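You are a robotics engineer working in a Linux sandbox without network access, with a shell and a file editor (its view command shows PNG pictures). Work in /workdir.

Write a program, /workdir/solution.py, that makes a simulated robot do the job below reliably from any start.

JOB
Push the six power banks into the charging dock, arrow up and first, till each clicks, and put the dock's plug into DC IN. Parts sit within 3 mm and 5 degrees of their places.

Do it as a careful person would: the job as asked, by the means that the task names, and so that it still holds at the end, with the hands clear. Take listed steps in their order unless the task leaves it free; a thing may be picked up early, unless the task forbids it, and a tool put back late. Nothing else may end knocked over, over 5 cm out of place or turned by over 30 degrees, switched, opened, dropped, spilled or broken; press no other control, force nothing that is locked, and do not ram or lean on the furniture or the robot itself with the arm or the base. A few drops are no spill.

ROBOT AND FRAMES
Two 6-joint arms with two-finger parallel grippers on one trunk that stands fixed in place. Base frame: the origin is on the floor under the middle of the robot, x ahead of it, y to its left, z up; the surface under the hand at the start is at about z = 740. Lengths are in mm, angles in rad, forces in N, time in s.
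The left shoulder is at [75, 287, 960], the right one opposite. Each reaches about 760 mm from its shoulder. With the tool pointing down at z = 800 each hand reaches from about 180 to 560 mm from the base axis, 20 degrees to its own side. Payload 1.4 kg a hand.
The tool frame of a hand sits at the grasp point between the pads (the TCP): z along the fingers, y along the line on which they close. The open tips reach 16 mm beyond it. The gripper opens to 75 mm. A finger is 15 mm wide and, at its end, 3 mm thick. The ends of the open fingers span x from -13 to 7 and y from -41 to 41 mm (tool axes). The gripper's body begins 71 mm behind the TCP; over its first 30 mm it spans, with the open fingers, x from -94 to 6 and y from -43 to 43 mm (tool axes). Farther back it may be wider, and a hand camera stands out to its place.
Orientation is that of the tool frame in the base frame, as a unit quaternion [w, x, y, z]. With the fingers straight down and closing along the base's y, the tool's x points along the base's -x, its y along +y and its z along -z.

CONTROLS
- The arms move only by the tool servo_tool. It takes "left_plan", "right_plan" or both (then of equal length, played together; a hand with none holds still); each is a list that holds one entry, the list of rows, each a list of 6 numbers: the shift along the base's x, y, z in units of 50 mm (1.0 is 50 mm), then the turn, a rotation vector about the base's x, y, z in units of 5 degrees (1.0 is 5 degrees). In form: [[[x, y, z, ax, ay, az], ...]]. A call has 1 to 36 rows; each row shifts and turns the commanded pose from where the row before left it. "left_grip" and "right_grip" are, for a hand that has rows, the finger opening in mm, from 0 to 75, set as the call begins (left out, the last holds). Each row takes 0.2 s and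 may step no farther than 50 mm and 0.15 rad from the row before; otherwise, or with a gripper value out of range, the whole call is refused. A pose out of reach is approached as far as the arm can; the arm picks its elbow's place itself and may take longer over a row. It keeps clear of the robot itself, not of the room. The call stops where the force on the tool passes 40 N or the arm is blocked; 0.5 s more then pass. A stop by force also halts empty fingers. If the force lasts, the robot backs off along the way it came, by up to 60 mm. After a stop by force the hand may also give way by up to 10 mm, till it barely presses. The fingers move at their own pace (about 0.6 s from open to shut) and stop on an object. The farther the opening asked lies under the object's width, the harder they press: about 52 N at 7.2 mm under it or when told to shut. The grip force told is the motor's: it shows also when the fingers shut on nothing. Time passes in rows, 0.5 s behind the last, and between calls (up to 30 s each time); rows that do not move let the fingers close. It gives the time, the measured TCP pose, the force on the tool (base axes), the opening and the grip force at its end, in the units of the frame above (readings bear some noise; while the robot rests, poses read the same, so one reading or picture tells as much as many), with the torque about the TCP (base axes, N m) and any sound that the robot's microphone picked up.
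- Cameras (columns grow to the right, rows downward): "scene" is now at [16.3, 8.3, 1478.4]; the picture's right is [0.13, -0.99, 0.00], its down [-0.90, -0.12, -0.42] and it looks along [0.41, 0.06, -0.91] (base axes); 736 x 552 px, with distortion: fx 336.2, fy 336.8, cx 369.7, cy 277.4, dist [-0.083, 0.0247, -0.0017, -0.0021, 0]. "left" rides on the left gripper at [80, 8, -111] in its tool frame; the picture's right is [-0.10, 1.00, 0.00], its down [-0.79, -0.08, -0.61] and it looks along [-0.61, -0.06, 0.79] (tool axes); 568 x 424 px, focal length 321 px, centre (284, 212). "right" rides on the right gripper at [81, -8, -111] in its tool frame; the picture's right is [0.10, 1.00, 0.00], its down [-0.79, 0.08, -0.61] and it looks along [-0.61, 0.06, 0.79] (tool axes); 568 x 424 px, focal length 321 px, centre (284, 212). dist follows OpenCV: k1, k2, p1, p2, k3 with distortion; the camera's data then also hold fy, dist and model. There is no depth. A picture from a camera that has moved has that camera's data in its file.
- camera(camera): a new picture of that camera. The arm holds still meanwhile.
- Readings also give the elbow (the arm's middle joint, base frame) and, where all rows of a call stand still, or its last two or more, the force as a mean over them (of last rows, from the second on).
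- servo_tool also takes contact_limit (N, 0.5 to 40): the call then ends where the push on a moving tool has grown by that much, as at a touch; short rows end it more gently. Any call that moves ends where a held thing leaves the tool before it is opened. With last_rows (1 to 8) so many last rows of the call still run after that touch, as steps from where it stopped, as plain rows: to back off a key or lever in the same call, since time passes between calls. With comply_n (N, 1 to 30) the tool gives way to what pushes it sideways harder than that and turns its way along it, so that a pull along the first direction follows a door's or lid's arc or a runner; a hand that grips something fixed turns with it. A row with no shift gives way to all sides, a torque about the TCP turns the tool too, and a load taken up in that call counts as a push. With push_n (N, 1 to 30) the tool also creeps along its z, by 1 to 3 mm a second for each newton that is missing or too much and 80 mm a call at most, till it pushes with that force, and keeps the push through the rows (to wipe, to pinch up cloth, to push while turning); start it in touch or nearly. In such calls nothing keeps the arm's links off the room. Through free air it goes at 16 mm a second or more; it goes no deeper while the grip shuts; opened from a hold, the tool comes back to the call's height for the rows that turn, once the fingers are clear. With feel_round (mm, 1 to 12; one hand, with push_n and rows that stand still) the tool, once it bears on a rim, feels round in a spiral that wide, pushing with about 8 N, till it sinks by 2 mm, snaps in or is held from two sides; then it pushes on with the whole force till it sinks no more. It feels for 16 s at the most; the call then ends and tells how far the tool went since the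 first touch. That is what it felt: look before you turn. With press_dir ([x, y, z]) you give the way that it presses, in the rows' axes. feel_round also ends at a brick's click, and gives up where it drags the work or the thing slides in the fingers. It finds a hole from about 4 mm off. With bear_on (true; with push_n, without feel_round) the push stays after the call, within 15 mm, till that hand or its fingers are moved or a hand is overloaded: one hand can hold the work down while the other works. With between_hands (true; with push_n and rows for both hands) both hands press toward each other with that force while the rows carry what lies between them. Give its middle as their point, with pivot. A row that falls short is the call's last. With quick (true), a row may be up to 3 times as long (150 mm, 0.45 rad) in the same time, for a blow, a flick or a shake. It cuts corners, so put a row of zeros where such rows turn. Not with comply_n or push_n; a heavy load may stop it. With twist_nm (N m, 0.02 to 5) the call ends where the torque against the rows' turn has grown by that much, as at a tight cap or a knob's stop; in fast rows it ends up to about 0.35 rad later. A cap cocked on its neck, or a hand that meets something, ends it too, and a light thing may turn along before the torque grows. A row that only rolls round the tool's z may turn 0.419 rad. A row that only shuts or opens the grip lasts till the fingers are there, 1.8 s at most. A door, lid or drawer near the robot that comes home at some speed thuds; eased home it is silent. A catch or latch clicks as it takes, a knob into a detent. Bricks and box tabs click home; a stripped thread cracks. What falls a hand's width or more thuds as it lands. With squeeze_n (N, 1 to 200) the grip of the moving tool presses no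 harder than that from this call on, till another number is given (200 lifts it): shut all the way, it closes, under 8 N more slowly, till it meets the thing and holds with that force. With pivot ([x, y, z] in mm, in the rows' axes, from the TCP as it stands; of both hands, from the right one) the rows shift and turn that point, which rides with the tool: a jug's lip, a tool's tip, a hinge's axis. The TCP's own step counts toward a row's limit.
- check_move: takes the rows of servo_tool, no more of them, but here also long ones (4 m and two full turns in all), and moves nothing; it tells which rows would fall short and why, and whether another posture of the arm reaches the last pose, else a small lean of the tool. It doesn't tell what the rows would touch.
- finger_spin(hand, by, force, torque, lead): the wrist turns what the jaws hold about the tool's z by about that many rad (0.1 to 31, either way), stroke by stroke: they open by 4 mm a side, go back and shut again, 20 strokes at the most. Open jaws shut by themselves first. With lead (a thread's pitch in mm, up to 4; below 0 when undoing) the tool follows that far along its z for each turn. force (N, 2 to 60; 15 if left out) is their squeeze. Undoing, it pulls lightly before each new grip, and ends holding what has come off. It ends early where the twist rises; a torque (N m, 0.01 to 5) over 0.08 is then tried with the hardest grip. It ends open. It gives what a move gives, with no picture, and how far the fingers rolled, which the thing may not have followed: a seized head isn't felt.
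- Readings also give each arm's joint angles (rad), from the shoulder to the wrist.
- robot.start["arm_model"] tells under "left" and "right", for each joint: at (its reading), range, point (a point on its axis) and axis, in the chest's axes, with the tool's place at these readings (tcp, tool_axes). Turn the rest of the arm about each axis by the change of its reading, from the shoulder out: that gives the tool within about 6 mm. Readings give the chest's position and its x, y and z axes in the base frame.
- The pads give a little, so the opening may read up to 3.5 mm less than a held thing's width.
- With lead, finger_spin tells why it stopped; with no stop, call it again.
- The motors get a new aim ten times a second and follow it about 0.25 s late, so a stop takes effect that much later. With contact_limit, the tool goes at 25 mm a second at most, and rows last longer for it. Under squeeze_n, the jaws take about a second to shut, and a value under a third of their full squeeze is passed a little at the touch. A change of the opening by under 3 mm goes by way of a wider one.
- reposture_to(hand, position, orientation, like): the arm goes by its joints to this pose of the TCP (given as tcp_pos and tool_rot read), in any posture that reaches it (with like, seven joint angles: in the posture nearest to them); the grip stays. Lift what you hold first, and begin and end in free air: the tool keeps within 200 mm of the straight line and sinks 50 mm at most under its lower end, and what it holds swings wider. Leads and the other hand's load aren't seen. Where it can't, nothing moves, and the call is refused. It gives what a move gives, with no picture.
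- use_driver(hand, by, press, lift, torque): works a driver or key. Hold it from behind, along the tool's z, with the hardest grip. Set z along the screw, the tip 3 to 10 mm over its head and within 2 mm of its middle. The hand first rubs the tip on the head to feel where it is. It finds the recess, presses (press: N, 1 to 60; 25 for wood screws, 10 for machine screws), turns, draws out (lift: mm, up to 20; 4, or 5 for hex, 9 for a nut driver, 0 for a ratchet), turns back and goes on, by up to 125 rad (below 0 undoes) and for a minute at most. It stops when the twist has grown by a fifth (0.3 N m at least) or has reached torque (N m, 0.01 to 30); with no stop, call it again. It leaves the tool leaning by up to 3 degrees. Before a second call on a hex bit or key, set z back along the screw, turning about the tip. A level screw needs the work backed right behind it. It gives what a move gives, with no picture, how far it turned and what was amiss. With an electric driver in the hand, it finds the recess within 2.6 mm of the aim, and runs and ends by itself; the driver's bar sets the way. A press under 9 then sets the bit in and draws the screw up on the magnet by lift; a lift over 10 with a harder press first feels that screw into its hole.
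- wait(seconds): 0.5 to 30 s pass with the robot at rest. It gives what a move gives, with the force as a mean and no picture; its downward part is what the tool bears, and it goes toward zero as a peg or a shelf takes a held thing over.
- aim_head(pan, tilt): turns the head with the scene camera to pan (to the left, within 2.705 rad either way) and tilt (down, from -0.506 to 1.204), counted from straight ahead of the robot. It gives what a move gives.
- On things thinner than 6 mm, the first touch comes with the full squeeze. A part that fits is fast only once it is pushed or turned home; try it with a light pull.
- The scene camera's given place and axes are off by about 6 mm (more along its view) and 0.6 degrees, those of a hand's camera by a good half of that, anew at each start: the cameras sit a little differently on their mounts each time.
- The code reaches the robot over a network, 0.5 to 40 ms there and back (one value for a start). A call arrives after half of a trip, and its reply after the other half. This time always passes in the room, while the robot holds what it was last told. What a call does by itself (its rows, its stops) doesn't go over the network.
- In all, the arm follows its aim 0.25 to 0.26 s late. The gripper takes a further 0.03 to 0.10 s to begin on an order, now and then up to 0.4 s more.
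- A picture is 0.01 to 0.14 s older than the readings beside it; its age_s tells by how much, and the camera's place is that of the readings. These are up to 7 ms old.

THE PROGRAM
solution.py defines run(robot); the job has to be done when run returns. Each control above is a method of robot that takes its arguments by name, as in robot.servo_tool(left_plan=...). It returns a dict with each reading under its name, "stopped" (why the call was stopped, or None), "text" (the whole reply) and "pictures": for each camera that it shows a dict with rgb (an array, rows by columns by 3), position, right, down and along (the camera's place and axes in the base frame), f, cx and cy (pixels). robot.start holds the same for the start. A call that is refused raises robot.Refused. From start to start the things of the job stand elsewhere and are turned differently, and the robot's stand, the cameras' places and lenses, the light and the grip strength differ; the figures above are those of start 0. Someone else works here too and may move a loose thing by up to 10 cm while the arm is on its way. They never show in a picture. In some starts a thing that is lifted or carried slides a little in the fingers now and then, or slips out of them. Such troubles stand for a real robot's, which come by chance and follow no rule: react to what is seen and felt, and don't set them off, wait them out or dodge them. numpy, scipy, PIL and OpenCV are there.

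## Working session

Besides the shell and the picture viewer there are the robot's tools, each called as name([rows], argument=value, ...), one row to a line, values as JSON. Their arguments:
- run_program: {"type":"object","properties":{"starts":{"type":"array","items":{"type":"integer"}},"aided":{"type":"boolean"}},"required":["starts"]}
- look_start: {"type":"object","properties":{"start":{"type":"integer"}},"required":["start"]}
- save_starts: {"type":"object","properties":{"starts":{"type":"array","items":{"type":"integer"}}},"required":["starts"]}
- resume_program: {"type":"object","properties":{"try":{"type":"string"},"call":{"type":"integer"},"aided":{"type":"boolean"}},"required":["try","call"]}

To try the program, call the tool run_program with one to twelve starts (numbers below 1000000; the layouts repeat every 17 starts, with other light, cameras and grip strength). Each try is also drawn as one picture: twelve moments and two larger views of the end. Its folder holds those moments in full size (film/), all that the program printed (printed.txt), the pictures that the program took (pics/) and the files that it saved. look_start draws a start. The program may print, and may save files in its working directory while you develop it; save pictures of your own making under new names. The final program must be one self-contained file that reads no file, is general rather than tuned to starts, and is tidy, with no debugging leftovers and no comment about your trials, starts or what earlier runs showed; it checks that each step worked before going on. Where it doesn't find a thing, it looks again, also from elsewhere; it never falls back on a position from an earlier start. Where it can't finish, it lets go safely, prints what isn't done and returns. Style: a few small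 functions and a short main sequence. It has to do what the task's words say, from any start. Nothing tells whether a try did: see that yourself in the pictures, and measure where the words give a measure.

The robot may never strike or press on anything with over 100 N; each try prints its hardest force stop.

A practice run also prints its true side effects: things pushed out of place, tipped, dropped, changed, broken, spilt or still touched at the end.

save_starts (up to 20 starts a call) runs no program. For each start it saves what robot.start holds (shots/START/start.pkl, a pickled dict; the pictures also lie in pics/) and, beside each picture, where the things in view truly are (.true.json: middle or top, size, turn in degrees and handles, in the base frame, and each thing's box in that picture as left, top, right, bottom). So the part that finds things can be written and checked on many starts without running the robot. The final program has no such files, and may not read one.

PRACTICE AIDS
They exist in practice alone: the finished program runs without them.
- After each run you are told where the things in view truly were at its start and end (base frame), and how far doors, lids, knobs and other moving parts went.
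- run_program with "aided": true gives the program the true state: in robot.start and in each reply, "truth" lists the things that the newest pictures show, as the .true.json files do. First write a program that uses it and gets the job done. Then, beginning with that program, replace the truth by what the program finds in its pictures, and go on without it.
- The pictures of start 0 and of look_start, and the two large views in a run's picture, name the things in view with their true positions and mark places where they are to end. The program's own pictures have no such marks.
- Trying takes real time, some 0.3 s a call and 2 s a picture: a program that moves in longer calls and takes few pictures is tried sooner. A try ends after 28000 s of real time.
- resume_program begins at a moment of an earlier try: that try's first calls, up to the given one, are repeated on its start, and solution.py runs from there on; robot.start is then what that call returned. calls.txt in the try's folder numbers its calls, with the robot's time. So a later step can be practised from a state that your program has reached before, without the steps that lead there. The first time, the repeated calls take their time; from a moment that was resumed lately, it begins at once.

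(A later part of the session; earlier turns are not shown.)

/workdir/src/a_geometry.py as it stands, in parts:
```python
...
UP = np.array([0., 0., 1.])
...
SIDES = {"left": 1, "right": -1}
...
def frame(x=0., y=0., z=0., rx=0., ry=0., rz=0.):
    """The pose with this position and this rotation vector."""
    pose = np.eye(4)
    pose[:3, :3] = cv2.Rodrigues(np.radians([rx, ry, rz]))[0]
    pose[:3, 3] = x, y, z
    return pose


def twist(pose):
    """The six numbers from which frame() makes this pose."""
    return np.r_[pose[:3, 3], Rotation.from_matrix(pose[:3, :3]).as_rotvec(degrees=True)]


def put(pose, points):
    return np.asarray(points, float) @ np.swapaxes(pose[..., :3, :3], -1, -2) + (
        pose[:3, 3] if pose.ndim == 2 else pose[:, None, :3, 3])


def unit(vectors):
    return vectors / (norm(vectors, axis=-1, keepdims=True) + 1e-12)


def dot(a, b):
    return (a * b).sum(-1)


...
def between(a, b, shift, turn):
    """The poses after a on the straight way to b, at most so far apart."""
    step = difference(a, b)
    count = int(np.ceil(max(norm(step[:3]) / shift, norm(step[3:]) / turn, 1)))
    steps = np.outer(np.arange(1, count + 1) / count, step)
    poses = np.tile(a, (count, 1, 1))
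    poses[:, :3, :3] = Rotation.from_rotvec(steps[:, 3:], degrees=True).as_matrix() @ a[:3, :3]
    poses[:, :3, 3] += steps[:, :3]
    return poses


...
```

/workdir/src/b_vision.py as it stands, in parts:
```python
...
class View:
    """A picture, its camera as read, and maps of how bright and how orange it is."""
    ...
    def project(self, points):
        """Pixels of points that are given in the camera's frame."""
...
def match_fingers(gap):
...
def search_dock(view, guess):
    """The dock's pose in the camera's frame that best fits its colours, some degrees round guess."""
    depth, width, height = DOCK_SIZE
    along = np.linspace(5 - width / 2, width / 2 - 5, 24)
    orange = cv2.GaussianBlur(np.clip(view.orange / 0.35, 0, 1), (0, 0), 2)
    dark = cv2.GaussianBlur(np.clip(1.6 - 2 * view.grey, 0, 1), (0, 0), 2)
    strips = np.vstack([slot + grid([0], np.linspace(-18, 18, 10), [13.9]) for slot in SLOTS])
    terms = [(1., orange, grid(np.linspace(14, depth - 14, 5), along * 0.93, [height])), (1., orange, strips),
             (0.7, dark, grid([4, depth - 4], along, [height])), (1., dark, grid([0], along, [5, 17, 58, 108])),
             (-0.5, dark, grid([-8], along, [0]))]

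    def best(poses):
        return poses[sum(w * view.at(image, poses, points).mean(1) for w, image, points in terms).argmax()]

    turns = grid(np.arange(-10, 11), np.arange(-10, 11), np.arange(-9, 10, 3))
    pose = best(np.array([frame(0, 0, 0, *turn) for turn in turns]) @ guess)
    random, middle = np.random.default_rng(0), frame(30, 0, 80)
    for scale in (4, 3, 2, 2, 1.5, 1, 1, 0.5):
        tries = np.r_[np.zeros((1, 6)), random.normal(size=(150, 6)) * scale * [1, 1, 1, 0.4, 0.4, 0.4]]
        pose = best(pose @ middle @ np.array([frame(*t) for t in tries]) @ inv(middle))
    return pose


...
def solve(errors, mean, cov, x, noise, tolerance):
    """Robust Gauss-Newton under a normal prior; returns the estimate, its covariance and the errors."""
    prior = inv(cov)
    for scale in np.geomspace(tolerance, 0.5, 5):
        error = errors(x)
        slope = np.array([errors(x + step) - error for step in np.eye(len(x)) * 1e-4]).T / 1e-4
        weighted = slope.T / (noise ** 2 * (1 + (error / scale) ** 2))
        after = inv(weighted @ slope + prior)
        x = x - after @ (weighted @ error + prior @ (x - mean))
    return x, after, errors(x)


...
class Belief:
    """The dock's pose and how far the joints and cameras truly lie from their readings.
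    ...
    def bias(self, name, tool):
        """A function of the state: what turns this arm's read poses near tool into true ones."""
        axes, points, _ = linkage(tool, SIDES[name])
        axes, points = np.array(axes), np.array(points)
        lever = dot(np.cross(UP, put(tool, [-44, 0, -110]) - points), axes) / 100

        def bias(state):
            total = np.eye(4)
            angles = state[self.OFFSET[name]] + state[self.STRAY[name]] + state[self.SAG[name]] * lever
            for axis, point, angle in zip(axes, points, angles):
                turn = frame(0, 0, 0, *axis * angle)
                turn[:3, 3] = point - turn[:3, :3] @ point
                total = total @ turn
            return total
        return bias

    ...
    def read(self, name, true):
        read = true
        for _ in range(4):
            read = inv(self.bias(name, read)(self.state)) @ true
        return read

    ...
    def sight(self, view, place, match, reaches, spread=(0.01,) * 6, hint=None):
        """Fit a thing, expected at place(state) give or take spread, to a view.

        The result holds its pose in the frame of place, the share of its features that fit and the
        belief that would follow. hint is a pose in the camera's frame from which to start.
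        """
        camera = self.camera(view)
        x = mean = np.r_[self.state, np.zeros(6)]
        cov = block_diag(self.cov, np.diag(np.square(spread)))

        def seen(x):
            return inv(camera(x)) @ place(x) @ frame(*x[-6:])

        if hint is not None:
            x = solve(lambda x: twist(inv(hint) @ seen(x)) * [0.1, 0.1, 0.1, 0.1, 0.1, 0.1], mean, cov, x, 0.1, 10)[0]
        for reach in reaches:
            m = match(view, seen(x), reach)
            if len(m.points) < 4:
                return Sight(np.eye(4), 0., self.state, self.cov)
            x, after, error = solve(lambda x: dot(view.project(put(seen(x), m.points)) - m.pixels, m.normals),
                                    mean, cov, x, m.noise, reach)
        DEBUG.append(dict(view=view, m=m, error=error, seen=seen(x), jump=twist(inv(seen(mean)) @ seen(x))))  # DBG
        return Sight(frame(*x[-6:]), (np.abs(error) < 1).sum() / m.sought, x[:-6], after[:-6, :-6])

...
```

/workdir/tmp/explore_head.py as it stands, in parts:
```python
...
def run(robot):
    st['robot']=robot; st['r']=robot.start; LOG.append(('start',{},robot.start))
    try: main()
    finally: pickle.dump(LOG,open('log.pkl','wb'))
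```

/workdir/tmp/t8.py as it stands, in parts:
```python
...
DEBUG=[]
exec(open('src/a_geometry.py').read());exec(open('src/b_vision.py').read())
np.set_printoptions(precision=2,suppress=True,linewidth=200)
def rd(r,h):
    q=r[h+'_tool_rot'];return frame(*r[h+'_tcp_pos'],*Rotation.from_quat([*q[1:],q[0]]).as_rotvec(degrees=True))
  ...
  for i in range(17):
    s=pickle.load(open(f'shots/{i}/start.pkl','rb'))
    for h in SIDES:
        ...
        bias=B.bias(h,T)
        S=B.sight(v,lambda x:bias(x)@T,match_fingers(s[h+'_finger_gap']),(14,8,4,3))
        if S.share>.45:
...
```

View /workdir/start0/pics/000_scene.png

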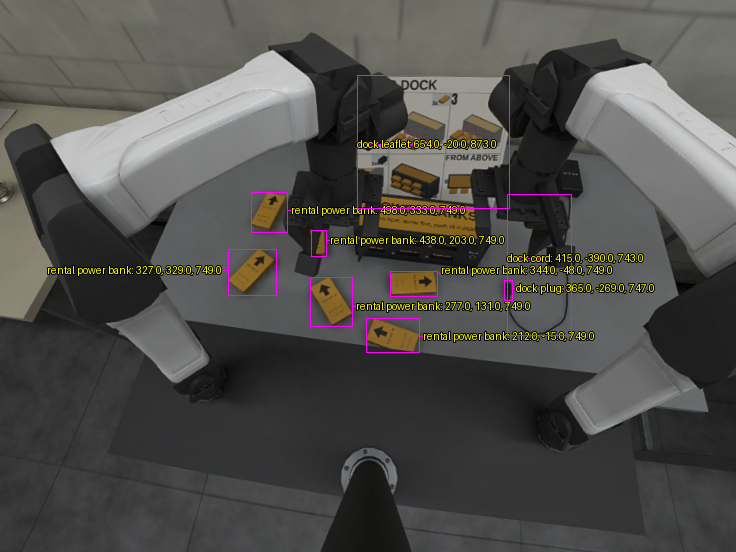

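View /workdir/tmp/a.png

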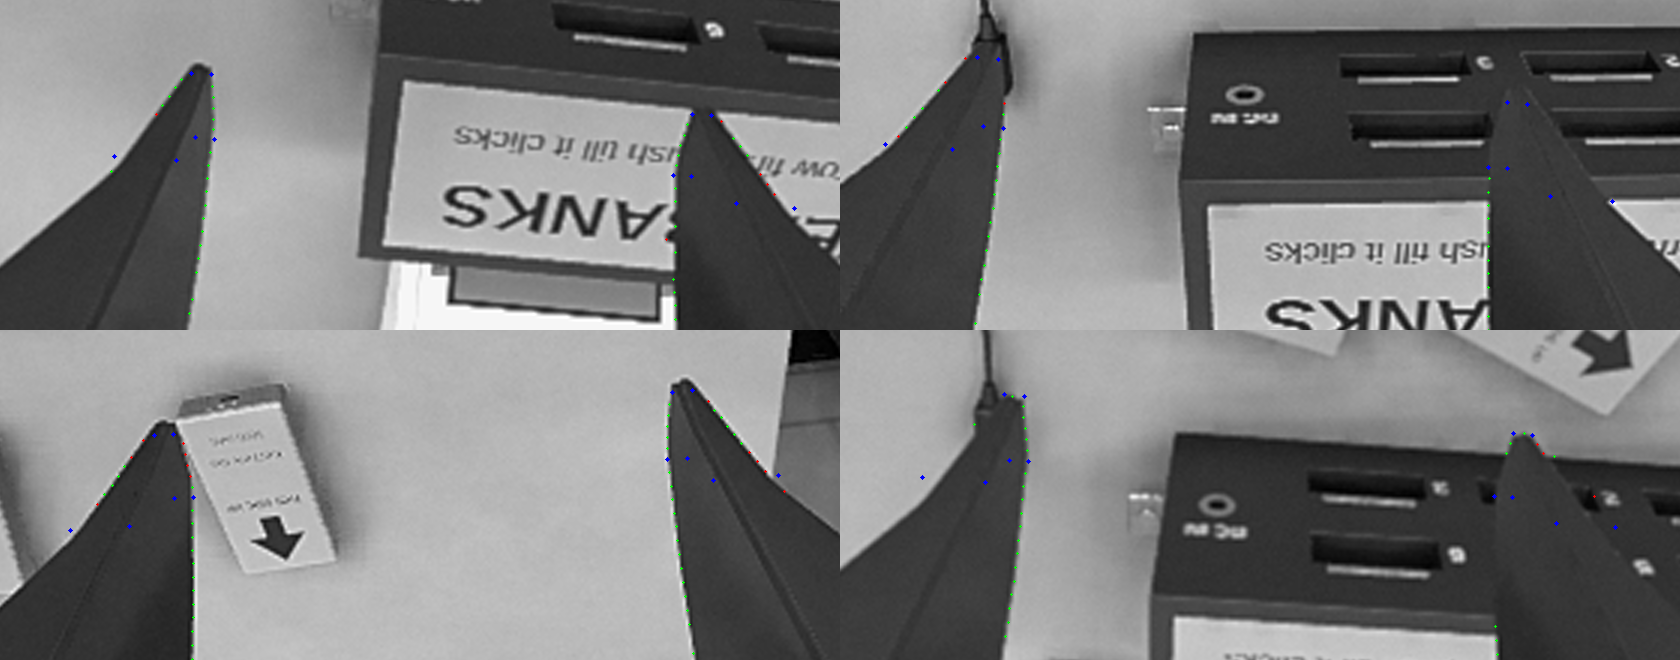

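```bash
cd /workdir; cat tmp/t2.py | head -80; cat tmp/p1.py | head -120; ls runs runs/005_start0 runs/005_start0/pics; python -c "
import pickle
L=pickle.load(open('tmp/lay.pkl','rb'));print(type(L),L[0].keys() if isinstance(L[0],dict) else L[0])
for k,v in L[0].items(): print(k, v if not isinstance(v,dict) else v.keys())"
```

```text
import sys,pickle,time
sys.path.insert(0,'tmp')
from p1 import *
from p1 import solve as gn
P=np.load('tmp/P.npy')
J=[0,1,3,4,5,6]
def chain(m,q):
    T=frame((0,0,960));ax=[];pt=[]
    for i in J:
        a=np.array(m['axis'][i],float);a/=np.linalg.norm(a);p=np.array(m['point'][i],float)
        ax.append(T[:3,:3]@a);pt.append(put(T,p))
        T=T@frame(p,a*(q[i]-m['at'][i]))@frame(-p)
    return np.array(ax),np.array(pt),put(T,m['tcp'])
def bend(ax,pt,d):
    T=np.eye(4)
    for a,p,x in zip(ax,pt,d): T=T@frame(p,a*np.radians(x))@frame(-p)
    return T
def torque(ax,pt,tcp):
    ms=[(1,(pt[1]+pt[2])/2,1.4),(2,(pt[2]+pt[3])/2,1.0),(3,pt[4],.47),(4,pt[5],.4),(5,(pt[5]+tcp)/2,.6)]
    return np.array([sum(np.cross(c-pt[j],[0,0,-9.81*m])@ax[j] for k,c,m in ms if k>=j)/1000 for j in range(6)])
F=pickle.load(open('tmp/fits.pkl','rb'))
def solve(obs,D,mode):
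    def poses(x):
        Dk=D@nudge([x[0],x[1],x[2],0,0,x[3]]);o=[]
        for b in obs:
            y=x[4+24*b['h']:28+24*b['h']]
            d=y[:6].copy()
            if 's' in mode: d+=y[12:18]*b['tau']
            if 'b' in mode: d+=y[18:24]*b['dir']
            if 'g' in mode: d+=y[18:24]*np.tanh(b['tau']/.1)
            o.append(inv(bend(b['ax'],b['pt'],d)@b['v'].pose@nudge(y[6:12]))@Dk)
        return o
    sig=np.r_[6,6,.1,.7,np.tile(np.r_[[3]*6,[3]*3,[.4]*3,[.01,.3,.5,2,2,2],[.5]*6],2)]
    def res(x): return np.concatenate([(b['v'].project(put(T,P[b['idx']]))-b['uv']).ravel()/.5 for b,T in zip(obs,poses(x)) if b['use']])
    x,r=gn(res,sig,soften=(100,30,10,3),rounds=7)
    return x,poses(x),r*.5
if __name__=='__main__':
  ALL={}
  for run in ['005_start0','005_start17']:
    L=pickle.load(open(f'runs/{run}/log.pkl','rb'));obs=[];prev=None;last=None;M=L[0][2]['arm_model']
    good={id(None):0}
    FF=[f for f in F if f['run']==run];D=FF[0]['D']
    for n,k,r in L:
        if 'time' in r: prev,last=last,r
        if n!='camera' or k['camera']=='scene':continue
        h=k['camera'];v=View(r['pictures'][h]);q=np.array(last[h+'_joint angles']);ax,pt,tcp=chain(M[h],q)
        b=dict(v=v,h=int(h=='left'),ax=ax,pt=pt,tau=torque(ax,pt,tcp),dir=np.sign(q-prev[h+'_joint angles'])[J],use=False,q=q,last=last)
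        for f in FF:
            if f['last']['time']==last['time'] and len(f['f'])>=14:
                T,ff,res=fit_marks(v,f['T'],P);b.update(use=True,idx=[a[0] for a in ff],uv=np.array([a[1] for a in ff]))
        obs.append(b)
    obs=obs[:-2]
    x,Ts,res=solve(obs,D,'s')
    for b,T in zip(obs,Ts):
        T,ff,res=fit_marks(b['v'],T,P,(12,4,3))
        if T is None: print('fail');b['use']=False;continue
        k=np.abs(res).max(1)<.7
        b.update(use=True,idx=np.array([a[0] for a in ff])[k],uv=np.array([a[1] for a in ff])[k],T=T)
    print([len(b['idx']) for b in obs if b['use']])
    ALL[run]=(obs,D)
    for mode in ['','s','sb','sg']:
        x,Ts,res=solve(obs,D,mode);print(run,mode,'rms px',np.sqrt((res**2).mean()).round(2),x[:4]);print(x[4:].reshape(2,24).round(1))
  pickle.dump(ALL,open('tmp/obs.pkl','wb'))
import cv2, numpy as np
from scipy.optimize import least_squares
from scipy.spatial.transform import Rotation
from scipy.ndimage import map_coordinates
np.set_printoptions(precision=2,suppress=True,linewidth=220)
TABLE=740.
DOCK=np.array([100.,290.,116.])
SLOTS=[np.array([0.,y,z]) for z in (34.,82.) for y in (100.,22.,-56.)]
JACK=np.array([0.,-122.,58.])
LABEL=np.array([[9,139,118.3],[93,139,118.3],[93,-139,118.3],[9,-139,118.3]])
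def frame(pos=(0,0,0),turn=(0,0,0)):
    T=np.eye(4);T[:3,:3]=Rotation.from_rotvec(turn).as_matrix();T[:3,3]=pos;return T
def nudge(x): return frame(x[:3],np.radians(x[3:6]))
def twist(T): return np.r_[T[:3,3],np.degrees(Rotation.from_matrix(T[:3,:3]).as_rotvec())]
def put(T,p): return np.asarray(p,float)@T[:3,:3].T+T[:3,3]
inv=np.linalg.inv
class View:
    def __init__(s,pic):
        s.rgb=pic['rgb'].astype(np.float32)
        s.pose=np.eye(4);s.pose[:3]=np.c_[pic['right'],pic['down'],pic['along'],pic['position']]
        u,_,vt=np.linalg.svd(s.pose[:3,:3]);s.pose[:3,:3]=u@vt
        s.K=np.array([[pic['f'],0,pic['cx']],[0,pic.get('fy',pic['f']),pic['cy']],[0,0,1]])
        s.dist=np.array(pic.get('dist',np.zeros(5)),float)
        s.grey=s.rgb.mean(2)
        mid=s.rgb[(s.grey>np.percentile(s.grey,50))&(np.ptp(s.rgb,axis=2)<.35*s.grey)]
        tone=np.median(mid,0); s.level=tone.mean()
        r,g,b=cv2.split(s.rgb/tone.astype(np.float32))
        s.chroma=r-b
        s.orange=(r-b)/(r+b+.25)
    def project(s,p):
        p=np.asarray(p,float)
        if s.dist.any(): return cv2.projectPoints(p.reshape(-1,3),np.zeros(3),np.zeros(3),s.K,s.dist)[0].reshape(p.shape[:-1]+(2,))
        return p[...,:2]/np.maximum(p[...,2:],1)*np.diag(s.K)[:2]+s.K[:2,2]
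    def rays(s,uv):
        n=cv2.undistortPoints(np.array(uv,float).reshape(-1,1,2),s.K,s.dist).reshape(-1,2)
        return np.c_[n,np.ones(len(n))]
    def sample(s,img,uv,out=0):
        return map_coordinates(img,[uv[...,1],uv[...,0]],order=1,cval=out)
def on_level(v,pose,uv,z):
    d=v.rays(uv)@pose[:3,:3].T;return pose[:3,3]+d*(z-pose[2,3])/d[:,2:]
def orange_patches(v,z):
    m=((v.orange>.3)&(v.chroma>.6*np.percentile(v.chroma[v.orange>.3],75))).astype(np.uint8)
    out=[]
    for c in cv2.findContours(m,cv2.RETR_EXTERNAL,cv2.CHAIN_APPROX_NONE)[0]:
        if len(c)<30: continue
        p=on_level(v,v.pose,c,z)[:,:2].astype(np.float32)
        (x,y),(a,b),ang=cv2.minAreaRect(p)
        if a<b:a,b,ang=b,a,ang+90
        out.append((x,y,a,b,ang,cv2.contourArea(p)/(a*b+1e-6)))
    return out
def scene_dock(v):
    for x,y,a,b,ang,fill in orange_patches(v,TABLE+116):
        if abs(a-274)<20 and abs(b-84)<15 and fill>.8:
            yaw=np.radians(ang-90)
            if np.cos(yaw)*x+np.sin(yaw)*y<0: yaw+=np.pi
            return frame((x,y,TABLE),(0,0,yaw))@frame((-50,0,0))
S=2
def marks():
    out=[]
    g=np.arange(-14,15)/S
    Y,Z=np.meshgrid(g,g)
    soft=lambda d:1/(1+np.exp(np.clip(d/.45,-30,30)))
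    blob=np.exp(-(Y/3.2)**4-(Z/4.6)**4)
    for s in SLOTS:
        out.append((s+[0,33.5,0],blob[:,2:-2]))
        for side in (1,-1):
            out.append((s+[-.8,side*20.3,13.9],(soft(np.abs(Z)-1.4)*soft(-side*Y))[4:-4]))
    g=np.arange(-20,21)/S;r=np.hypot(*np.meshgrid(g,g))
    out.append((JACK+[-.8,0,0],soft(r-7.5)-1.5*soft(r-3.5)))
    return [(p,t.astype(np.float32)) for p,t in out]
MARKS=marks()
def match_marks(v,T,reach,pts=None):
    found=[]
    for i,(p,t) in enumerate(MARKS):
        if pts is not None: p=pts[i]
        n=int(reach*S);h,w=np.array(t.shape)//2+n
        Y,Z=np.meshgrid(-np.arange(-w,w+1)/S,-np.arange(-h,h+1)/S)
        uv=v.project(put(T,p+np.stack([0*Y,Y,Z],-1)))
        patch=v.sample(v.grey,uv).astype(np.float32)
        if i%3==0 and i<18: patch=cv2.GaussianBlur(patch,(0,0),2.)
        sc=cv2.matchTemplate(patch,t,cv2.TM_CCOEFF_NORMED)
        j,k=np.unravel_index(sc.argmax(),sc.shape)
        if not(0<j<2*n and 0<k<2*n): continue
        peak=lambda a,b,c:.5*(a-c)/(a-2*b+c-1e-9)
        q=p-np.array([0,k-n+peak(*sc[j,k-1:k+2]),j-n+peak(*sc[j-1:j+2,k])])/S
        sub=patch[j:j+t.shape[0],k:k+t.shape[1]]
        if sc[j,k]>.75 and sub.min()>0 and sub.std()>.04*v.level: found.append((i,v.project(put(T,q)),sc[j,k],sub.std()/v.level))
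    return found
def coarse(v,T):
    top=np.array([(x,y,118) for x in np.linspace(14,88,7) for y in np.linspace(-134,134,24)])
    rim=np.array([(x,y,118) for x in (4,98) for y in np.linspace(-144,144,30)]+[(x,y,118) for y in (-144,144) for x in np.linspace(4,98,15)])
    face=np.array([(0,y,z) for y in np.linspace(-143,143,24) for z in (5,18,59,110)])
    strips=np.array([s+[-1,y,13.3] for s in SLOTS for y in np.linspace(-18,18,12)])
    foot=np.array([(-8,y,0) for y in np.linspace(-143,143,30)])
    o=cv2.GaussianBlur(np.clip(v.orange/.35,0,1),(0,0),2);d=cv2.GaussianBlur(np.clip(1.8-2*v.grey/v.level,0,1),(0,0),2)
    def score(Ts):
        f=lambda img,P:v.sample(img,v.project(np.einsum('nij,pj->npi',Ts[:,:3,:3],P)+Ts[:,None,:3,3])).mean(1)
        return f(o,top)+f(d,rim)*.7+f(d,face)+f(o,strips)-.5*f(d,foot)
    a=np.arange(-10,10.1,1.);G=np.array([(0,0,0,x,y,z) for x in a for y in a for z in range(-6,7,3)])
    Ts=np.array([nudge(g) for g in G])@T;sc=score(Ts);T=Ts[sc.argmax()]
    rng=np.random.default_rng(0);c=frame((30,0,80))
    for s in (4,3,2,2,1.5,1,1,.5):
        Ts=T@c@np.array([nudge(g) for g in np.r_[np.zeros((1,6)),rng.normal(size=(150,6))*s*[1,1,1,.4,.4,.4]]])@inv(c);sc=score(Ts);T=Ts[sc.argmax()]
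    return T,sc.max()

def solve(errors,sigma,x=None,rounds=8,soften=(8,4,2)):
    sigma=np.asarray(sigma,float);x=np.zeros(len(sigma)) if x is None else np.array(x,float)
    for k in range(rounds):
        r=errors(x)
        J=np.array([(errors(x+d)-r)/1e-3 for d in np.diag(sigma*1e-3)]).T
        w=1/(1+(r/(2*(soften[k] if k<len(soften) else 1)))**2)
        H=J.T@(J*w[:,None])+np.eye(len(x))
        x=x-sigma*np.linalg.solve(H,J.T@(w*r)+x/sigma)
    return x,errors(x)
def fit_marks(v,T,pts=None,reaches=(7,4,3)):
    P=np.array([p for p,_ in MARKS]) if pts is None else pts
    T0=T;c=frame((0,0,60));x=None
    for reach in reaches:
        f=match_marks(v,T,reach,P)
        if len(f)<4: return None,f,None
runs:
002_start1
003_start0
004_start0
005_start0
005_start17
006_start1
006_start10
006_start11
006_start14
006_start15
006_start2
006_start3
006_start6
006_start8
006_start9
007_start5

runs/005_start0:
calls.txt
film
film.png
log.pkl
pics
printed.txt
solution.py

runs/005_start0/pics:
000_left.json
000_left.png
000_right.json
000_right.png
000_scene.json
000_scene.png
005_scene.json
005_scene.png
008_right.json
008_right.png
011_right.json
011_right.png
013_right.json
013_right.png
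015_right.json
015_right.png
017_right.json
017_right.png
020_right.json
020_right.png
022_right.json
022_right.png
024_right.json
024_right.png
026_right.json
026_right.png
029_right.json
029_right.png
034_left.json
034_left.png
036_left.json
036_left.png
039_left.json
039_left.png
041_left.json
041_left.png
043_left.json
043_left.png
045_left.json
045_left.png
048_left.json
048_left.png
050_left.json
050_left.png
052_left.json
052_left.png
055_left.json
055_left.png
060_left.json
060_left.png
062_left.json
062_left.png
<class 'dict'> dict_keys(['D', 'B', 'plug', 'pic'])
D [[ 9.99999885e-01  4.80301084e-04  0.00000000e+00  4.06284185e+02]
 [-4.80301084e-04  9.99999885e-01  0.00000000e+00 -5.10810875e+01]
 [ 0.00000000e+00  0.00000000e+00  1.00000000e+00  7.40000000e+02]
 [ 0.00000000e+00  0.00000000e+00  0.00000000e+00  1.00000000e+00]]
B [array([[ 9.74370065e-01, -2.24951054e-01,  0.00000000e+00,
         4.38000000e+02],
       [ 2.24951054e-01,  9.74370065e-01,  0.00000000e+00,
         2.03000000e+02],
       [ 0.00000000e+00,  0.00000000e+00,  1.00000000e+00,
         7.49000000e+02],
       [ 0.00000000e+00,  0.00000000e+00,  0.00000000e+00,
         1.00000000e+00]]), array([[ 9.84807753e-01,  1.73648178e-01,  0.00000000e+00,
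         4.98000000e+02],
       [-1.73648178e-01,  9.84807753e-01, -0.00000000e+00,
         3.33000000e+02],
       [-0.00000000e+00,  0.00000000e+00,  1.00000000e+00,
         7.49000000e+02],
       [ 0.00000000e+00,  0.00000000e+00,  0.00000000e+00,
         1.00000000e+00]]), array([[ 7.66044443e-01, -6.42787610e-01,  0.00000000e+00,
         2.77000000e+02],
       [ 6.42787610e-01,  7.66044443e-01,  0.00000000e+00,
         1.31000000e+02],
       [ 0.00000000e+00,  0.00000000e+00,  1.00000000e+00,
         7.49000000e+02],
       [ 0.00000000e+00,  0.00000000e+00,  0.00000000e+00,
         1.00000000e+00]]), array([[ 8.74619707e-01,  4.84809620e-01,  0.00000000e+00,
         3.27000000e+02],
       [-4.84809620e-01,  8.74619707e-01, -0.00000000e+00,
         3.29000000e+02],
       [-0.00000000e+00,  0.00000000e+00,  1.00000000e+00,
         7.49000000e+02],
       [ 0.00000000e+00,  0.00000000e+00,  0.00000000e+00,
         1.00000000e+00]]), array([[ 2.24951054e-01, -9.74370065e-01,  0.00000000e+00,
         2.12000000e+02],
       [ 9.74370065e-01,  2.24951054e-01,  0.00000000e+00,
        -1.50000000e+01],
       [ 0.00000000e+00,  0.00000000e+00,  1.00000000e+00,
         7.49000000e+02],
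       [ 0.00000000e+00,  0.00000000e+00,  0.00000000e+00,
         1.00000000e+00]]), array([[ 1.90808995e-01,  9.81627183e-01,  0.00000000e+00,
         3.44000000e+02],
       [-9.81627183e-01,  1.90808995e-01, -0.00000000e+00,
        -4.80000000e+01],
       [-0.00000000e+00,  0.00000000e+00,  1.00000000e+00,
         7.49000000e+02],
       [ 0.00000000e+00,  0.00000000e+00,  0.00000000e+00,
         1.00000000e+00]])]
plug [[ 9.99847695e-01 -1.74524064e-02  0.00000000e+00  3.65000000e+02]
 [ 1.74524064e-02  9.99847695e-01  0.00000000e+00 -2.69000000e+02]
 [ 0.00000000e+00  0.00000000e+00  1.00000000e+00  7.47000000e+02]
 [ 0.00000000e+00  0.00000000e+00  0.00000000e+00  1.00000000e+00]]
pic dict_keys(['position', 'right', 'down', 'along', 'f', 'cx', 'cy', 'fy', 'dist', 'model', 'age_s', 'rgb'])
```

```bash
cd /workdir; cat > tmp/t9.py <<'E'
exec(open('tmp/t8.py').read().split("if __name__")[0])
from scipy.optimize import least_squares
obs=[]
for i in range(17):
    s=pickle.load(open(f'shots/{i}/start.pkl','rb'))
    for h in SIDES:
        T=rd(s,h);v=View(h,s['pictures'][h],T);B=Belief(np.eye(4));bias=B.bias(h,T);gap=s[h+'_finger_gap']
        S=B.sight(v,lambda x:bias(x)@T,match_fingers(gap),(14,8,4,3))
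        if S.share<.4: continue
        d=DEBUG[-1];pts=[]
        for side in (1,-1):
            tip=v.project(put(d['seen'],[-4,side*(gap/2+1.5),14]))
            x0,y0=(tip-[45,15]).astype(int)
            sub=cv2.resize(v.grey[y0:y0+65,x0:x0+90],None,fx=4,fy=4,interpolation=cv2.INTER_CUBIC)
            bg=np.percentile(sub,70);fg=np.percentile(sub,8)
            if bg<.7 or np.percentile(sub[:50],5)<.65*bg: continue
            cs=cv2.findContours((sub<(bg+fg)/2).astype(np.uint8),cv2.RETR_EXTERNAL,cv2.CHAIN_APPROX_NONE)[0]
            c=max(cs,key=cv2.contourArea)[:,0].astype(float)
            c=c[(c[:,0]>1)&(c[:,0]<358)&(c[:,1]<258)][::6]
            c=(c+.5)/4-.5+[x0,y0]
            c=c[norm(c-tip,axis=1)<34]
            pts.append((side,c))
        if len(pts)==2: obs.append((i,h,v,T,gap,pts,S.state[B.MOUNT[h]]))
print(len(obs),[(o[0],o[1][0]) for o in obs])
def rows(p): return [(16,p[0],p[1],p[2]),(p[7],p[3],2,p[4]),(-11,p[5],4,p[6])]
def sd(poly,c):
    a=poly;b=np.roll(poly,-1,0);n=unit(np.c_[(b-a)[:,1],-(b-a)[:,0]]);n*=np.sign(dot(n,a-a.mean(0)))[:,None]
    return np.einsum('ijk,jk->ij',c[:,None]-a,n).max(1)
p0=np.array([-8,0,2,-11,3.5,-30,7,13])
def res(x):
    o=[(x[:8]-p0)/3];M=x[8:].reshape(-1,6)
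    for (i,h,v,T,gap,pts,m0),m in zip(obs,M):
        P=inv(v.pose@frame(*m))@T
        for side,c in pts:
            q=v.project(put(P,[(xx,side*(gap/2+y),z) for z,l,mm,t in rows(x) for xx in (l,mm) for y in (0,t)]))
            o.append(sd(q[cv2.convexHull(q.astype(np.float32),returnPoints=False).ravel()],c)/.5)
        o.append(m/[3,3,5,.35,.35,.35])
    return np.concatenate(o)
r=least_squares(res,np.r_[p0,np.concatenate([o[6] for o in obs])],loss='soft_l1',max_nfev=25)
print(rows(r.x.round(1)));M=r.x[8:].reshape(-1,6);print(M.mean(0),M.std(0),np.sqrt((r.fun**2).mean())*.5)
for h in SIDES: k=[o[1]==h for o in obs];print(h,M[k].mean(0),M[k].std(0))
E
time python tmp/t9.py
```

```text
0 []Traceback (most recent call last):
  File "/workdir/tmp/t9.py", line 39, in <module>
    r=least_squares(res,np.r_[p0,np.concatenate([o[6] for o in obs])],loss='soft_l1',max_nfev=25)
                                 ~~~~~~~~~~~~~~^^^^^^^^^^^^^^^^^^^^^
ValueError: need at least one array to concatenate

real	0m55.068s
user	0m54.821s
sys	0m0.416s
```

```bash
cd /workdir; cat > tmp/t10.py <<'E'
exec(open('tmp/t8.py').read().split("if __name__")[0])
import cProfile,pstats
s=pickle.load(open(f'shots/3/start.pkl','rb'));h='right'
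def f():
    global v,S
    T=rd(s,h);v=View(h,s['pictures'][h],T);B=Belief(np.eye(4));bias=B.bias(h,T);gap=s[h+'_finger_gap']
    S=B.sight(v,lambda x:bias(x)@T,match_fingers(gap),(14,8,4,3))
cProfile.run('f()','/tmp/p');pstats.Stats('/tmp/p').sort_stats('tottime').print_stats(8)
print(S.share,v.project(put(DEBUG[-1]['seen'],[-4,38,14])),np.percentile(v.grey,[5,30,50,70,90]))
E
python tmp/t10.py; nproc; python -c "
import numpy;numpy.show_config()" | grep -i -A3 blas | head
```

```text
Mon Dec 21 17:45:57 2026    /tmp/p

         245471 function calls (245455 primitive calls) in 1.796 seconds

   Ordered by: internal time
   List reduced from 233 to 8 due to restriction <8>

   ncalls  tottime  percall  cumtime  percall filename:lineno(function)
    18917    0.760    0.000    0.760    0.000 {Rodrigues}
     2702    0.324    0.000    1.243    0.000 <string>:226(bias)
    18917    0.183    0.000    1.054    0.000 <string>:45(frame)
     1360    0.089    0.000    0.163    0.000 <string>:22(project)
     1585    0.040    0.000    0.040    0.000 {method 'reduce' of 'numpy.ufunc' objects}
    21660    0.027    0.000    0.027    0.000 {built-in method numpy.zeros}


0.43157894736842106 [371.56 198.12] [0.2  0.45 0.88 0.96 1.07]
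2
    "blas": {
      "name": "scipy-openblas",
      "found": true,
      "version": "0.3.30",
      "detection method": "pkgconfig",
      "openblas configuration": "OpenBLAS 0.3.30  USE64BITINT DYNAMIC_ARCH NO_AFFINITY Haswell MAX_THREADS=64",
      "pc file directory": "/project/.openblas"
    },
numpy/__config__.py:155: UserWarning: Install `pyyaml` for better output
  warnings.warn("Install `pyyaml` for better output", stacklevel=1)
```

```bash
cd /workdir; python - <<'E'
import re
p='src/a_geometry.py';s=open(p).read()
s=s.replace('''    """The pose with this position and this rotation vector."""
    pose = np.eye(4)
    pose[:3, :3] = cv2.Rodrigues(np.radians([rx, ry, rz]))[0]
    pose[:3, 3] = x, y, z
    return pose
''','''    """The pose with this position and this rotation vector; lists of numbers give lists of poses."""
    numbers = np.array(np.broadcast_arrays(x, y, z, rx, ry, rz), float).T
    pose = np.tile(np.eye(4), numbers.shape[:-1] + (1, 1))
    pose[..., :3, :3] = Rotation.from_rotvec(np.radians(numbers[..., 3:])).as_matrix()
    pose[..., :3, 3] = numbers[..., :3]
    return pose
''')
s=s.replace('''    return np.r_[pose[:3, 3], Rotation.from_matrix(pose[:3, :3]).as_rotvec(degrees=True)]''',
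'''    return np.concatenate([pose[..., :3, 3], Rotation.from_matrix(pose[..., :3, :3]).as_rotvec(degrees=True)], -1)''')
s=s.replace('''    steps = np.outer(np.arange(1, count + 1) / count, step)
    poses = np.tile(a, (count, 1, 1))
    poses[:, :3, :3] = Rotation.from_rotvec(steps[:, 3:], degrees=True).as_matrix() @ a[:3, :3]
    poses[:, :3, 3] += steps[:, :3]
    return poses
''','''    return frame(*a[:3, 3]) @ frame(*np.outer(step, np.arange(1, count + 1) / count)) @ frame(*-a[:3, 3]) @ a
''')
open(p,'w').write(s)
p='src/b_vision.py';s=open(p).read()
s=s.replace('''    pose = best(np.array([frame(0, 0, 0, *turn) for turn in turns]) @ guess)''','''    pose = best(frame(0, 0, 0, *turns.T) @ guess)''')
s=s.replace('''np.array([frame(*t) for t in tries])''','''frame(*tries.T)''')
s=s.replace('''        error = errors(x)
        slope = np.array([errors(x + step) - error for step in np.eye(len(x)) * 1e-4]).T / 1e-4
''','''        error = errors(x)
        slope = (errors(x[:, None] + 1e-4 * np.eye(len(x))) - error).T / 1e-4
''')
s=s.replace('''            total = np.eye(4)
            angles = state[self.OFFSET[name]] + state[self.STRAY[name]] + state[self.SAG[name]] * lever
            for axis, point, angle in zip(axes, points, angles):
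                turn = frame(0, 0, 0, *axis * angle)
                turn[:3, 3] = point - turn[:3, :3] @ point
                total = total @ turn
            return total
''','''            total = np.eye(4)
            for i, (axis, point) in enumerate(zip(axes, points)):
                angle = state[self.OFFSET[name]][i] + state[self.STRAY[name]][i] + state[self.SAG[name]][i] * lever[i]
                turn = frame(0, 0, 0, *np.multiply.outer(axis, angle))
                turn[..., :3, 3] = point - turn[..., :3, :3] @ point
                total = total @ turn
            return total
''')
s=s.replace(''' * [0.1, 0.1, 0.1, 0.1, 0.1, 0.1], mean''',''' / 10, mean''')
s=s.replace('''        axes, points = np.array(axes), np.array(points)
        lever = dot(np.cross(UP, put(tool, [-44, 0, -110]) - points), axes) / 100''','''        lever = dot(np.cross(UP, put(tool, [-44, 0, -110]) - points), np.array(axes)) / 100''')
open(p,'w').write(s)
E
python tmp/t10.py | head -20; sed -i 's/if S.share<.4: continue/if S.share<.38: continue/; s/if bg<.7 or np.percentile(sub\[:50\],5)<.65\*bg: continue/if bg<.6 or np.percentile(sub[:25],5)<.6*bg: continue/' tmp/t9.py; time python tmp/t9.py
```

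```text
Mon Dec 21 17:46:21 2026    /tmp/p

         41343 function calls (41327 primitive calls) in 0.240 seconds

   Ordered by: internal time
   List reduced from 241 to 8 due to restriction <8>

   ncalls  tottime  percall  cumtime  percall filename:lineno(function)
      285    0.053    0.000    0.053    0.000 {method 'reduce' of 'numpy.ufunc' objects}
      717    0.024    0.000    0.066    0.000 <string>:45(frame)
      102    0.020    0.000    0.082    0.001 <string>:225(bias)
        1    0.014    0.014    0.078    0.078 <string>:6(__init__)
       60    0.012    0.000    0.017    0.000 <string>:22(project)
     6529    0.008    0.000    0.008    0.000 {built-in method numpy.array}


0.43157894736842106 [371.56 198.12] [0.2  0.45 0.88 0.96 1.07]
0 []Traceback (most recent call last):
  File "/workdir/tmp/t9.py", line 39, in <module>
    r=least_squares(res,np.r_[p0,np.concatenate([o[6] for o in obs])],loss='soft_l1',max_nfev=25)
                                 ~~~~~~~~~~~~~~^^^^^^^^^^^^^^^^^^^^^
ValueError: need at least one array to concatenate

real	0m6.709s
user	0m6.356s
sys	0m0.536s
```

```bash
cd /workdir; sed -i 's/^            if bg<.6 or/            print(i,h,side,tip,bg.round(2),np.percentile(sub[:25],5).round(2),np.percentile(sub[-25:],5).round(2)) if i<4 else 0\n            if bg<.6 or/' tmp/t9.py; python tmp/t9.py 2>&1 | head -20; python -c "
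import cv2;im=cv2.imread('/workdir/shots/3/pics/000_right.png');cv2.imwrite('/workdir/tmp/a.png',im)"
```

```text
3 right 1 [373.8 198.3] 0.94 0.29 0.22
3 right -1 [210.05 185.21] 0.94 0.35 0.27
0 []
Traceback (most recent call last):
  File "/workdir/tmp/t9.py", line 40, in <module>
    r=least_squares(res,np.r_[p0,np.concatenate([o[6] for o in obs])],loss='soft_l1',max_nfev=25)
                                 ~~~~~~~~~~~~~~^^^^^^^^^^^^^^^^^^^^^
ValueError: need at least one array to concatenate
```

View /workdir/tmp/a.png

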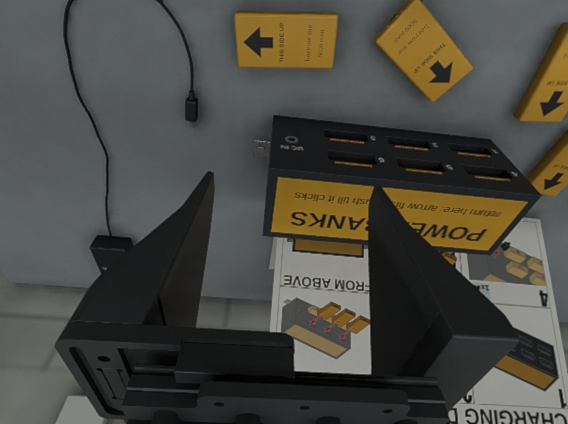

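```bash
cd /workdir; python - <<'E'
s=open('tmp/t9.py').read()
a=s.index("        S=B.sight");b=s.index("            x0,y0=(tip")
s=s[:a]+'''        P=inv(v.pose)@T;pts=[];tips=[]
        for side in (1,-1):
            q=v.project(put(P,[(x,side*(gap/2+y),z) for z,l,m,t in [(16,-8,2,2),(-11,-30,4,7)] for x in (m,l) for y in (0,t)]))
            t0=q[0].round();mask=np.ones((40,50),np.float32)
            cv2.fillConvexPoly(mask,cv2.convexHull(((q-t0+[25,10])*16).astype(np.int32)),0,cv2.LINE_AA,4)
            u,w=t0.astype(int)-[25+22,10+22]
            sc=cv2.matchTemplate(np.minimum(v.grey[w:w+84,u:u+94],.75),mask,cv2.TM_CCOEFF_NORMED);j,k=np.unravel_index(sc.argmax(),sc.shape)
            tip=t0+[k-22,j-22];tips+=[k-22,j-22,round(float(sc.max()),2)]
            if sc.max()<.85: continue
'''+s[b:]
s=s.replace("            print(i,h,side,tip,bg.round(2),np.percentile(sub[:25],5).round(2),np.percentile(sub[-25:],5).round(2)) if i<4 else 0\n","")
s=s.replace("        if len(pts)==2: obs.append((i,h,v,T,gap,pts,S.state[B.MOUNT[h]]))","        print(i,h,[int(t) if k%3<2 else t for k,t in enumerate(tips)])\n        if len(pts)>=1: obs.append((i,h,v,T,gap,pts,np.zeros(6)))")
open('tmp/t9.py','w').write(s)
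E
time python tmp/t9.py
```

```text
0 left [-2, -12, 0.92, -21, -21, 0.49]
0 right [21, -21, 0.39, -2, -5, 0.97]
1 left [-10, -6, 0.42, -11, -9, 0.98]
1 right [-1, -8, 0.8, -6, -3, 0.9]
2 left [15, 10, 0.63, -20, -17, 0.45]
2 right [22, -5, 0.49, -1, 3, 0.67]
3 left [6, 1, 0.84, 5, -22, 0.47]
3 right [12, 2, 0.66, 11, 1, 0.94]
4 left [7, -9, 0.97, 3, -6, 0.95]
4 right [-4, -10, 0.61, -4, -10, 0.92]
5 left [-2, -9, 0.96, -15, -8, 0.87]
5 right [2, 22, 0.36, -3, -11, 0.87]
6 left [3, 1, 0.97, -1, 0, 0.94]
6 right [1, 3, 0.96, -5, 3, 0.94]
7 left [13, -22, 0.57, 3, -14, 0.91]
7 right [11, -13, 0.9, -9, -17, 0.97]
8 left [-1, -9, 0.97, 0, -19, 0.43]
8 right [12, -12, 0.64, 3, -13, 0.46]
9 left [-6, -6, 0.92, -3, -12, 0.45]
9 right [1, 22, 0.37, -5, -3, 0.78]
10 left [-3, -14, 0.93, -3, -13, 0.5]
10 right [5, -3, 0.96, 1, -3, 0.96]
11 left [2, -13, 0.9, -7, -10, 0.87]
11 right [-3, -8, 0.6, -13, -7, 0.58]
12 left [0, -3, 0.96, -5, -4, 0.93]
12 right [3, -4, 0.54, -3, -1, 0.92]
13 left [3, -11, 0.76, -3, -10, 0.93]
13 right [9, 0, 0.93, 11, 2, 0.94]
14 left [6, -9, 0.97, -1, -7, 0.92]
14 right [-2, -3, 0.86, -14, -5, 0.84]
15 left [-4, -3, 0.96, -10, -3, 0.97]
15 right [-1, -6, 0.45, 1, 2, 0.84]
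16 left [0, 5, 0.97, 8, 4, 0.94]
16 right [5, -8, 0.96, -1, -8, 0.95]
22 [(0, 'l'), (0, 'r'), (1, 'l'), (1, 'r'), (3, 'r'), (4, 'l'), (4, 'r'), (5, 'l'), (5, 'r'), (6, 'l'), (7, 'r'), (8, 'l'), (9, 'l'), (10, 'l'), (10, 'r'), (12, 'l'), (13, 'r'), (14, 'l'), (14, 'r'), (15, 'l'), (16, 'l'), (16, 'r')]
[(16, np.float64(-7.8), np.float64(2.7), np.float64(2.7)), (np.float64(12.4), np.float64(-10.2), 2, np.float64(4.1)), (-11, np.float64(-29.8), 4, np.float64(6.6))]
[-0.33  1.03  0.1  -1.32  0.43  0.46] [1.35 1.39 3.4  1.7  1.26 2.08] 3.9328740634090305
left [ 0.08  1.36 -0.03 -1.3   0.73 -0.48] [1.25 1.37 2.81 1.94 1.56 1.91]
right [-0.82  0.64  0.25 -1.34  0.08  1.59] [1.3  1.33 4.   1.36 0.57 1.67]
real	0m22.128s
user	0m24.398s
sys	0m0.144s
```

```bash
cd /workdir; python - <<'E'
s=open('tmp/t9.py').read()
s=s.replace("[(16,-8,2,2),(-11,-30,4,7)]","[(16,-6,6,2),(-11,-28,6,7)]").replace("sc.max()<.85","sc.max()<.91").replace("        print(i,h,[int","        0 and print(i,h,[int")
s=s.replace("def rows(p): return [(16,p[0],p[1],p[2]),(p[7],p[3],2,p[4]),(-11,p[5],4,p[6])]","def rows(p): return [(16,p[0],p[1],p[2]),(10,p[3],p[1],p[4]),(-11,p[5],p[7],p[6])]")
s=s.replace("p0=np.array([-8,0,2,-11,3.5,-30,7,13])","p0=np.array([-6,6,2,-11,3.5,-28,7,6])").replace("loss='soft_l1',max_nfev=25","loss='soft_l1',max_nfev=1")
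s=s.replace("c=c[norm(c-tip,axis=1)<34]","c=c[norm(c-tip,axis=1)<28];c=c[np.abs(sd(cv2.convexHull((q-t0+tip).astype(np.float32))[:,0],c))<3]")
a=s.index("def sd(");b=s.index("p0=np");sd=s[a:b];s=s[:a]+s[b:];s=s.replace("obs=[]\n","obs=[]\n"+sd,1)
s=s.replace("r=least_squares(res,np.r_[p0,np.concatenate([o[6] for o in obs])],loss='soft_l1',max_nfev=1)","r=least_squares(res,np.r_[p0,np.concatenate([o[6] for o in obs])],max_nfev=30)")
s=s.replace("o.append(sd(q[cv2.convexHull(q.astype(np.float32),returnPoints=False).ravel()],c)/.5)","o.append(sd(q[cv2.convexHull(q.astype(np.float32),returnPoints=False).ravel()],c)/2)").replace("np.sqrt((r.fun**2).mean())*.5","np.sqrt((r.fun**2).mean())*2")
s+='''
ims=[]
for (i,h,v,T,gap,pts,m0),m in zip(obs,M):
    P=inv(v.pose@frame(*m))@T
    for side,c in pts:
        q=v.project(put(P,[(xx,side*(gap/2+y),z) for z,l,mm,t in rows(r.x) for xx in (l,mm) for y in (0,t)]))
        o=(c.min(0)-[8,8]).astype(int);im=cv2.cvtColor(cv2.resize((v.grey[o[1]:o[1]+70,o[0]:o[0]+50].clip(0,1.3)*190).astype(np.uint8),None,fx=4,fy=4,interpolation=cv2.INTER_CUBIC),8)
        cv2.polylines(im,[cv2.convexHull(((q-o+.5)*4).astype(np.int32))],True,(0,255,0));ims.append(im)
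cv2.imwrite('tmp/a.png',np.vstack([np.hstack(ims[k:k+7]) for k in (0,7,14)]))
'''
open('tmp/t9.py','w').write(s)
E
time python tmp/t9.py
```

```text
19 [(0, 'l'), (0, 'r'), (1, 'l'), (3, 'r'), (4, 'l'), (4, 'r'), (5, 'l'), (6, 'l'), (7, 'r'), (8, 'l'), (9, 'l'), (10, 'l'), (10, 'r'), (12, 'l'), (13, 'r'), (14, 'l'), (15, 'l'), (16, 'l'), (16, 'r')]
[(16, np.float64(-5.2), np.float64(5.6), np.float64(2.6)), (10, np.float64(-10.7), np.float64(5.6), np.float64(3.7)), (-11, np.float64(-28.0), np.float64(6.2), np.float64(6.9))]
[ 0.03  0.04 -0.21 -0.    0.    0.02] [2.06 1.87 3.07 0.07 0.07 0.06] 0.4363506031236529
left [ 0.55  0.15 -0.53 -0.    0.03  0.01] [1.69 1.93 3.06 0.07 0.06 0.05]
right [-0.85 -0.15  0.33  0.   -0.03  0.04] [2.33 1.74 3.02 0.06 0.08 0.08]
real	0m10.384s
user	0m11.249s
sys	0m0.248s
```

View /workdir/tmp/a.png

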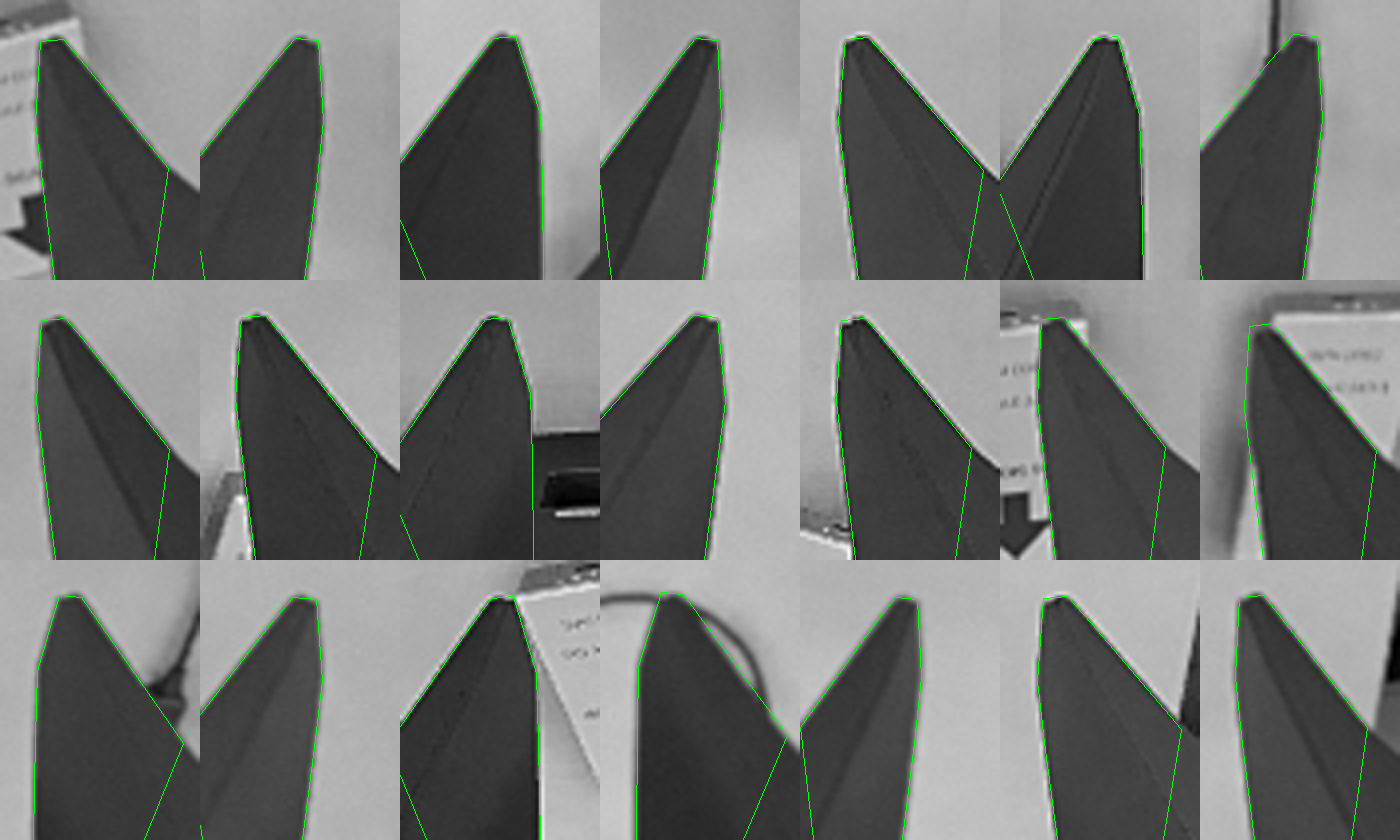

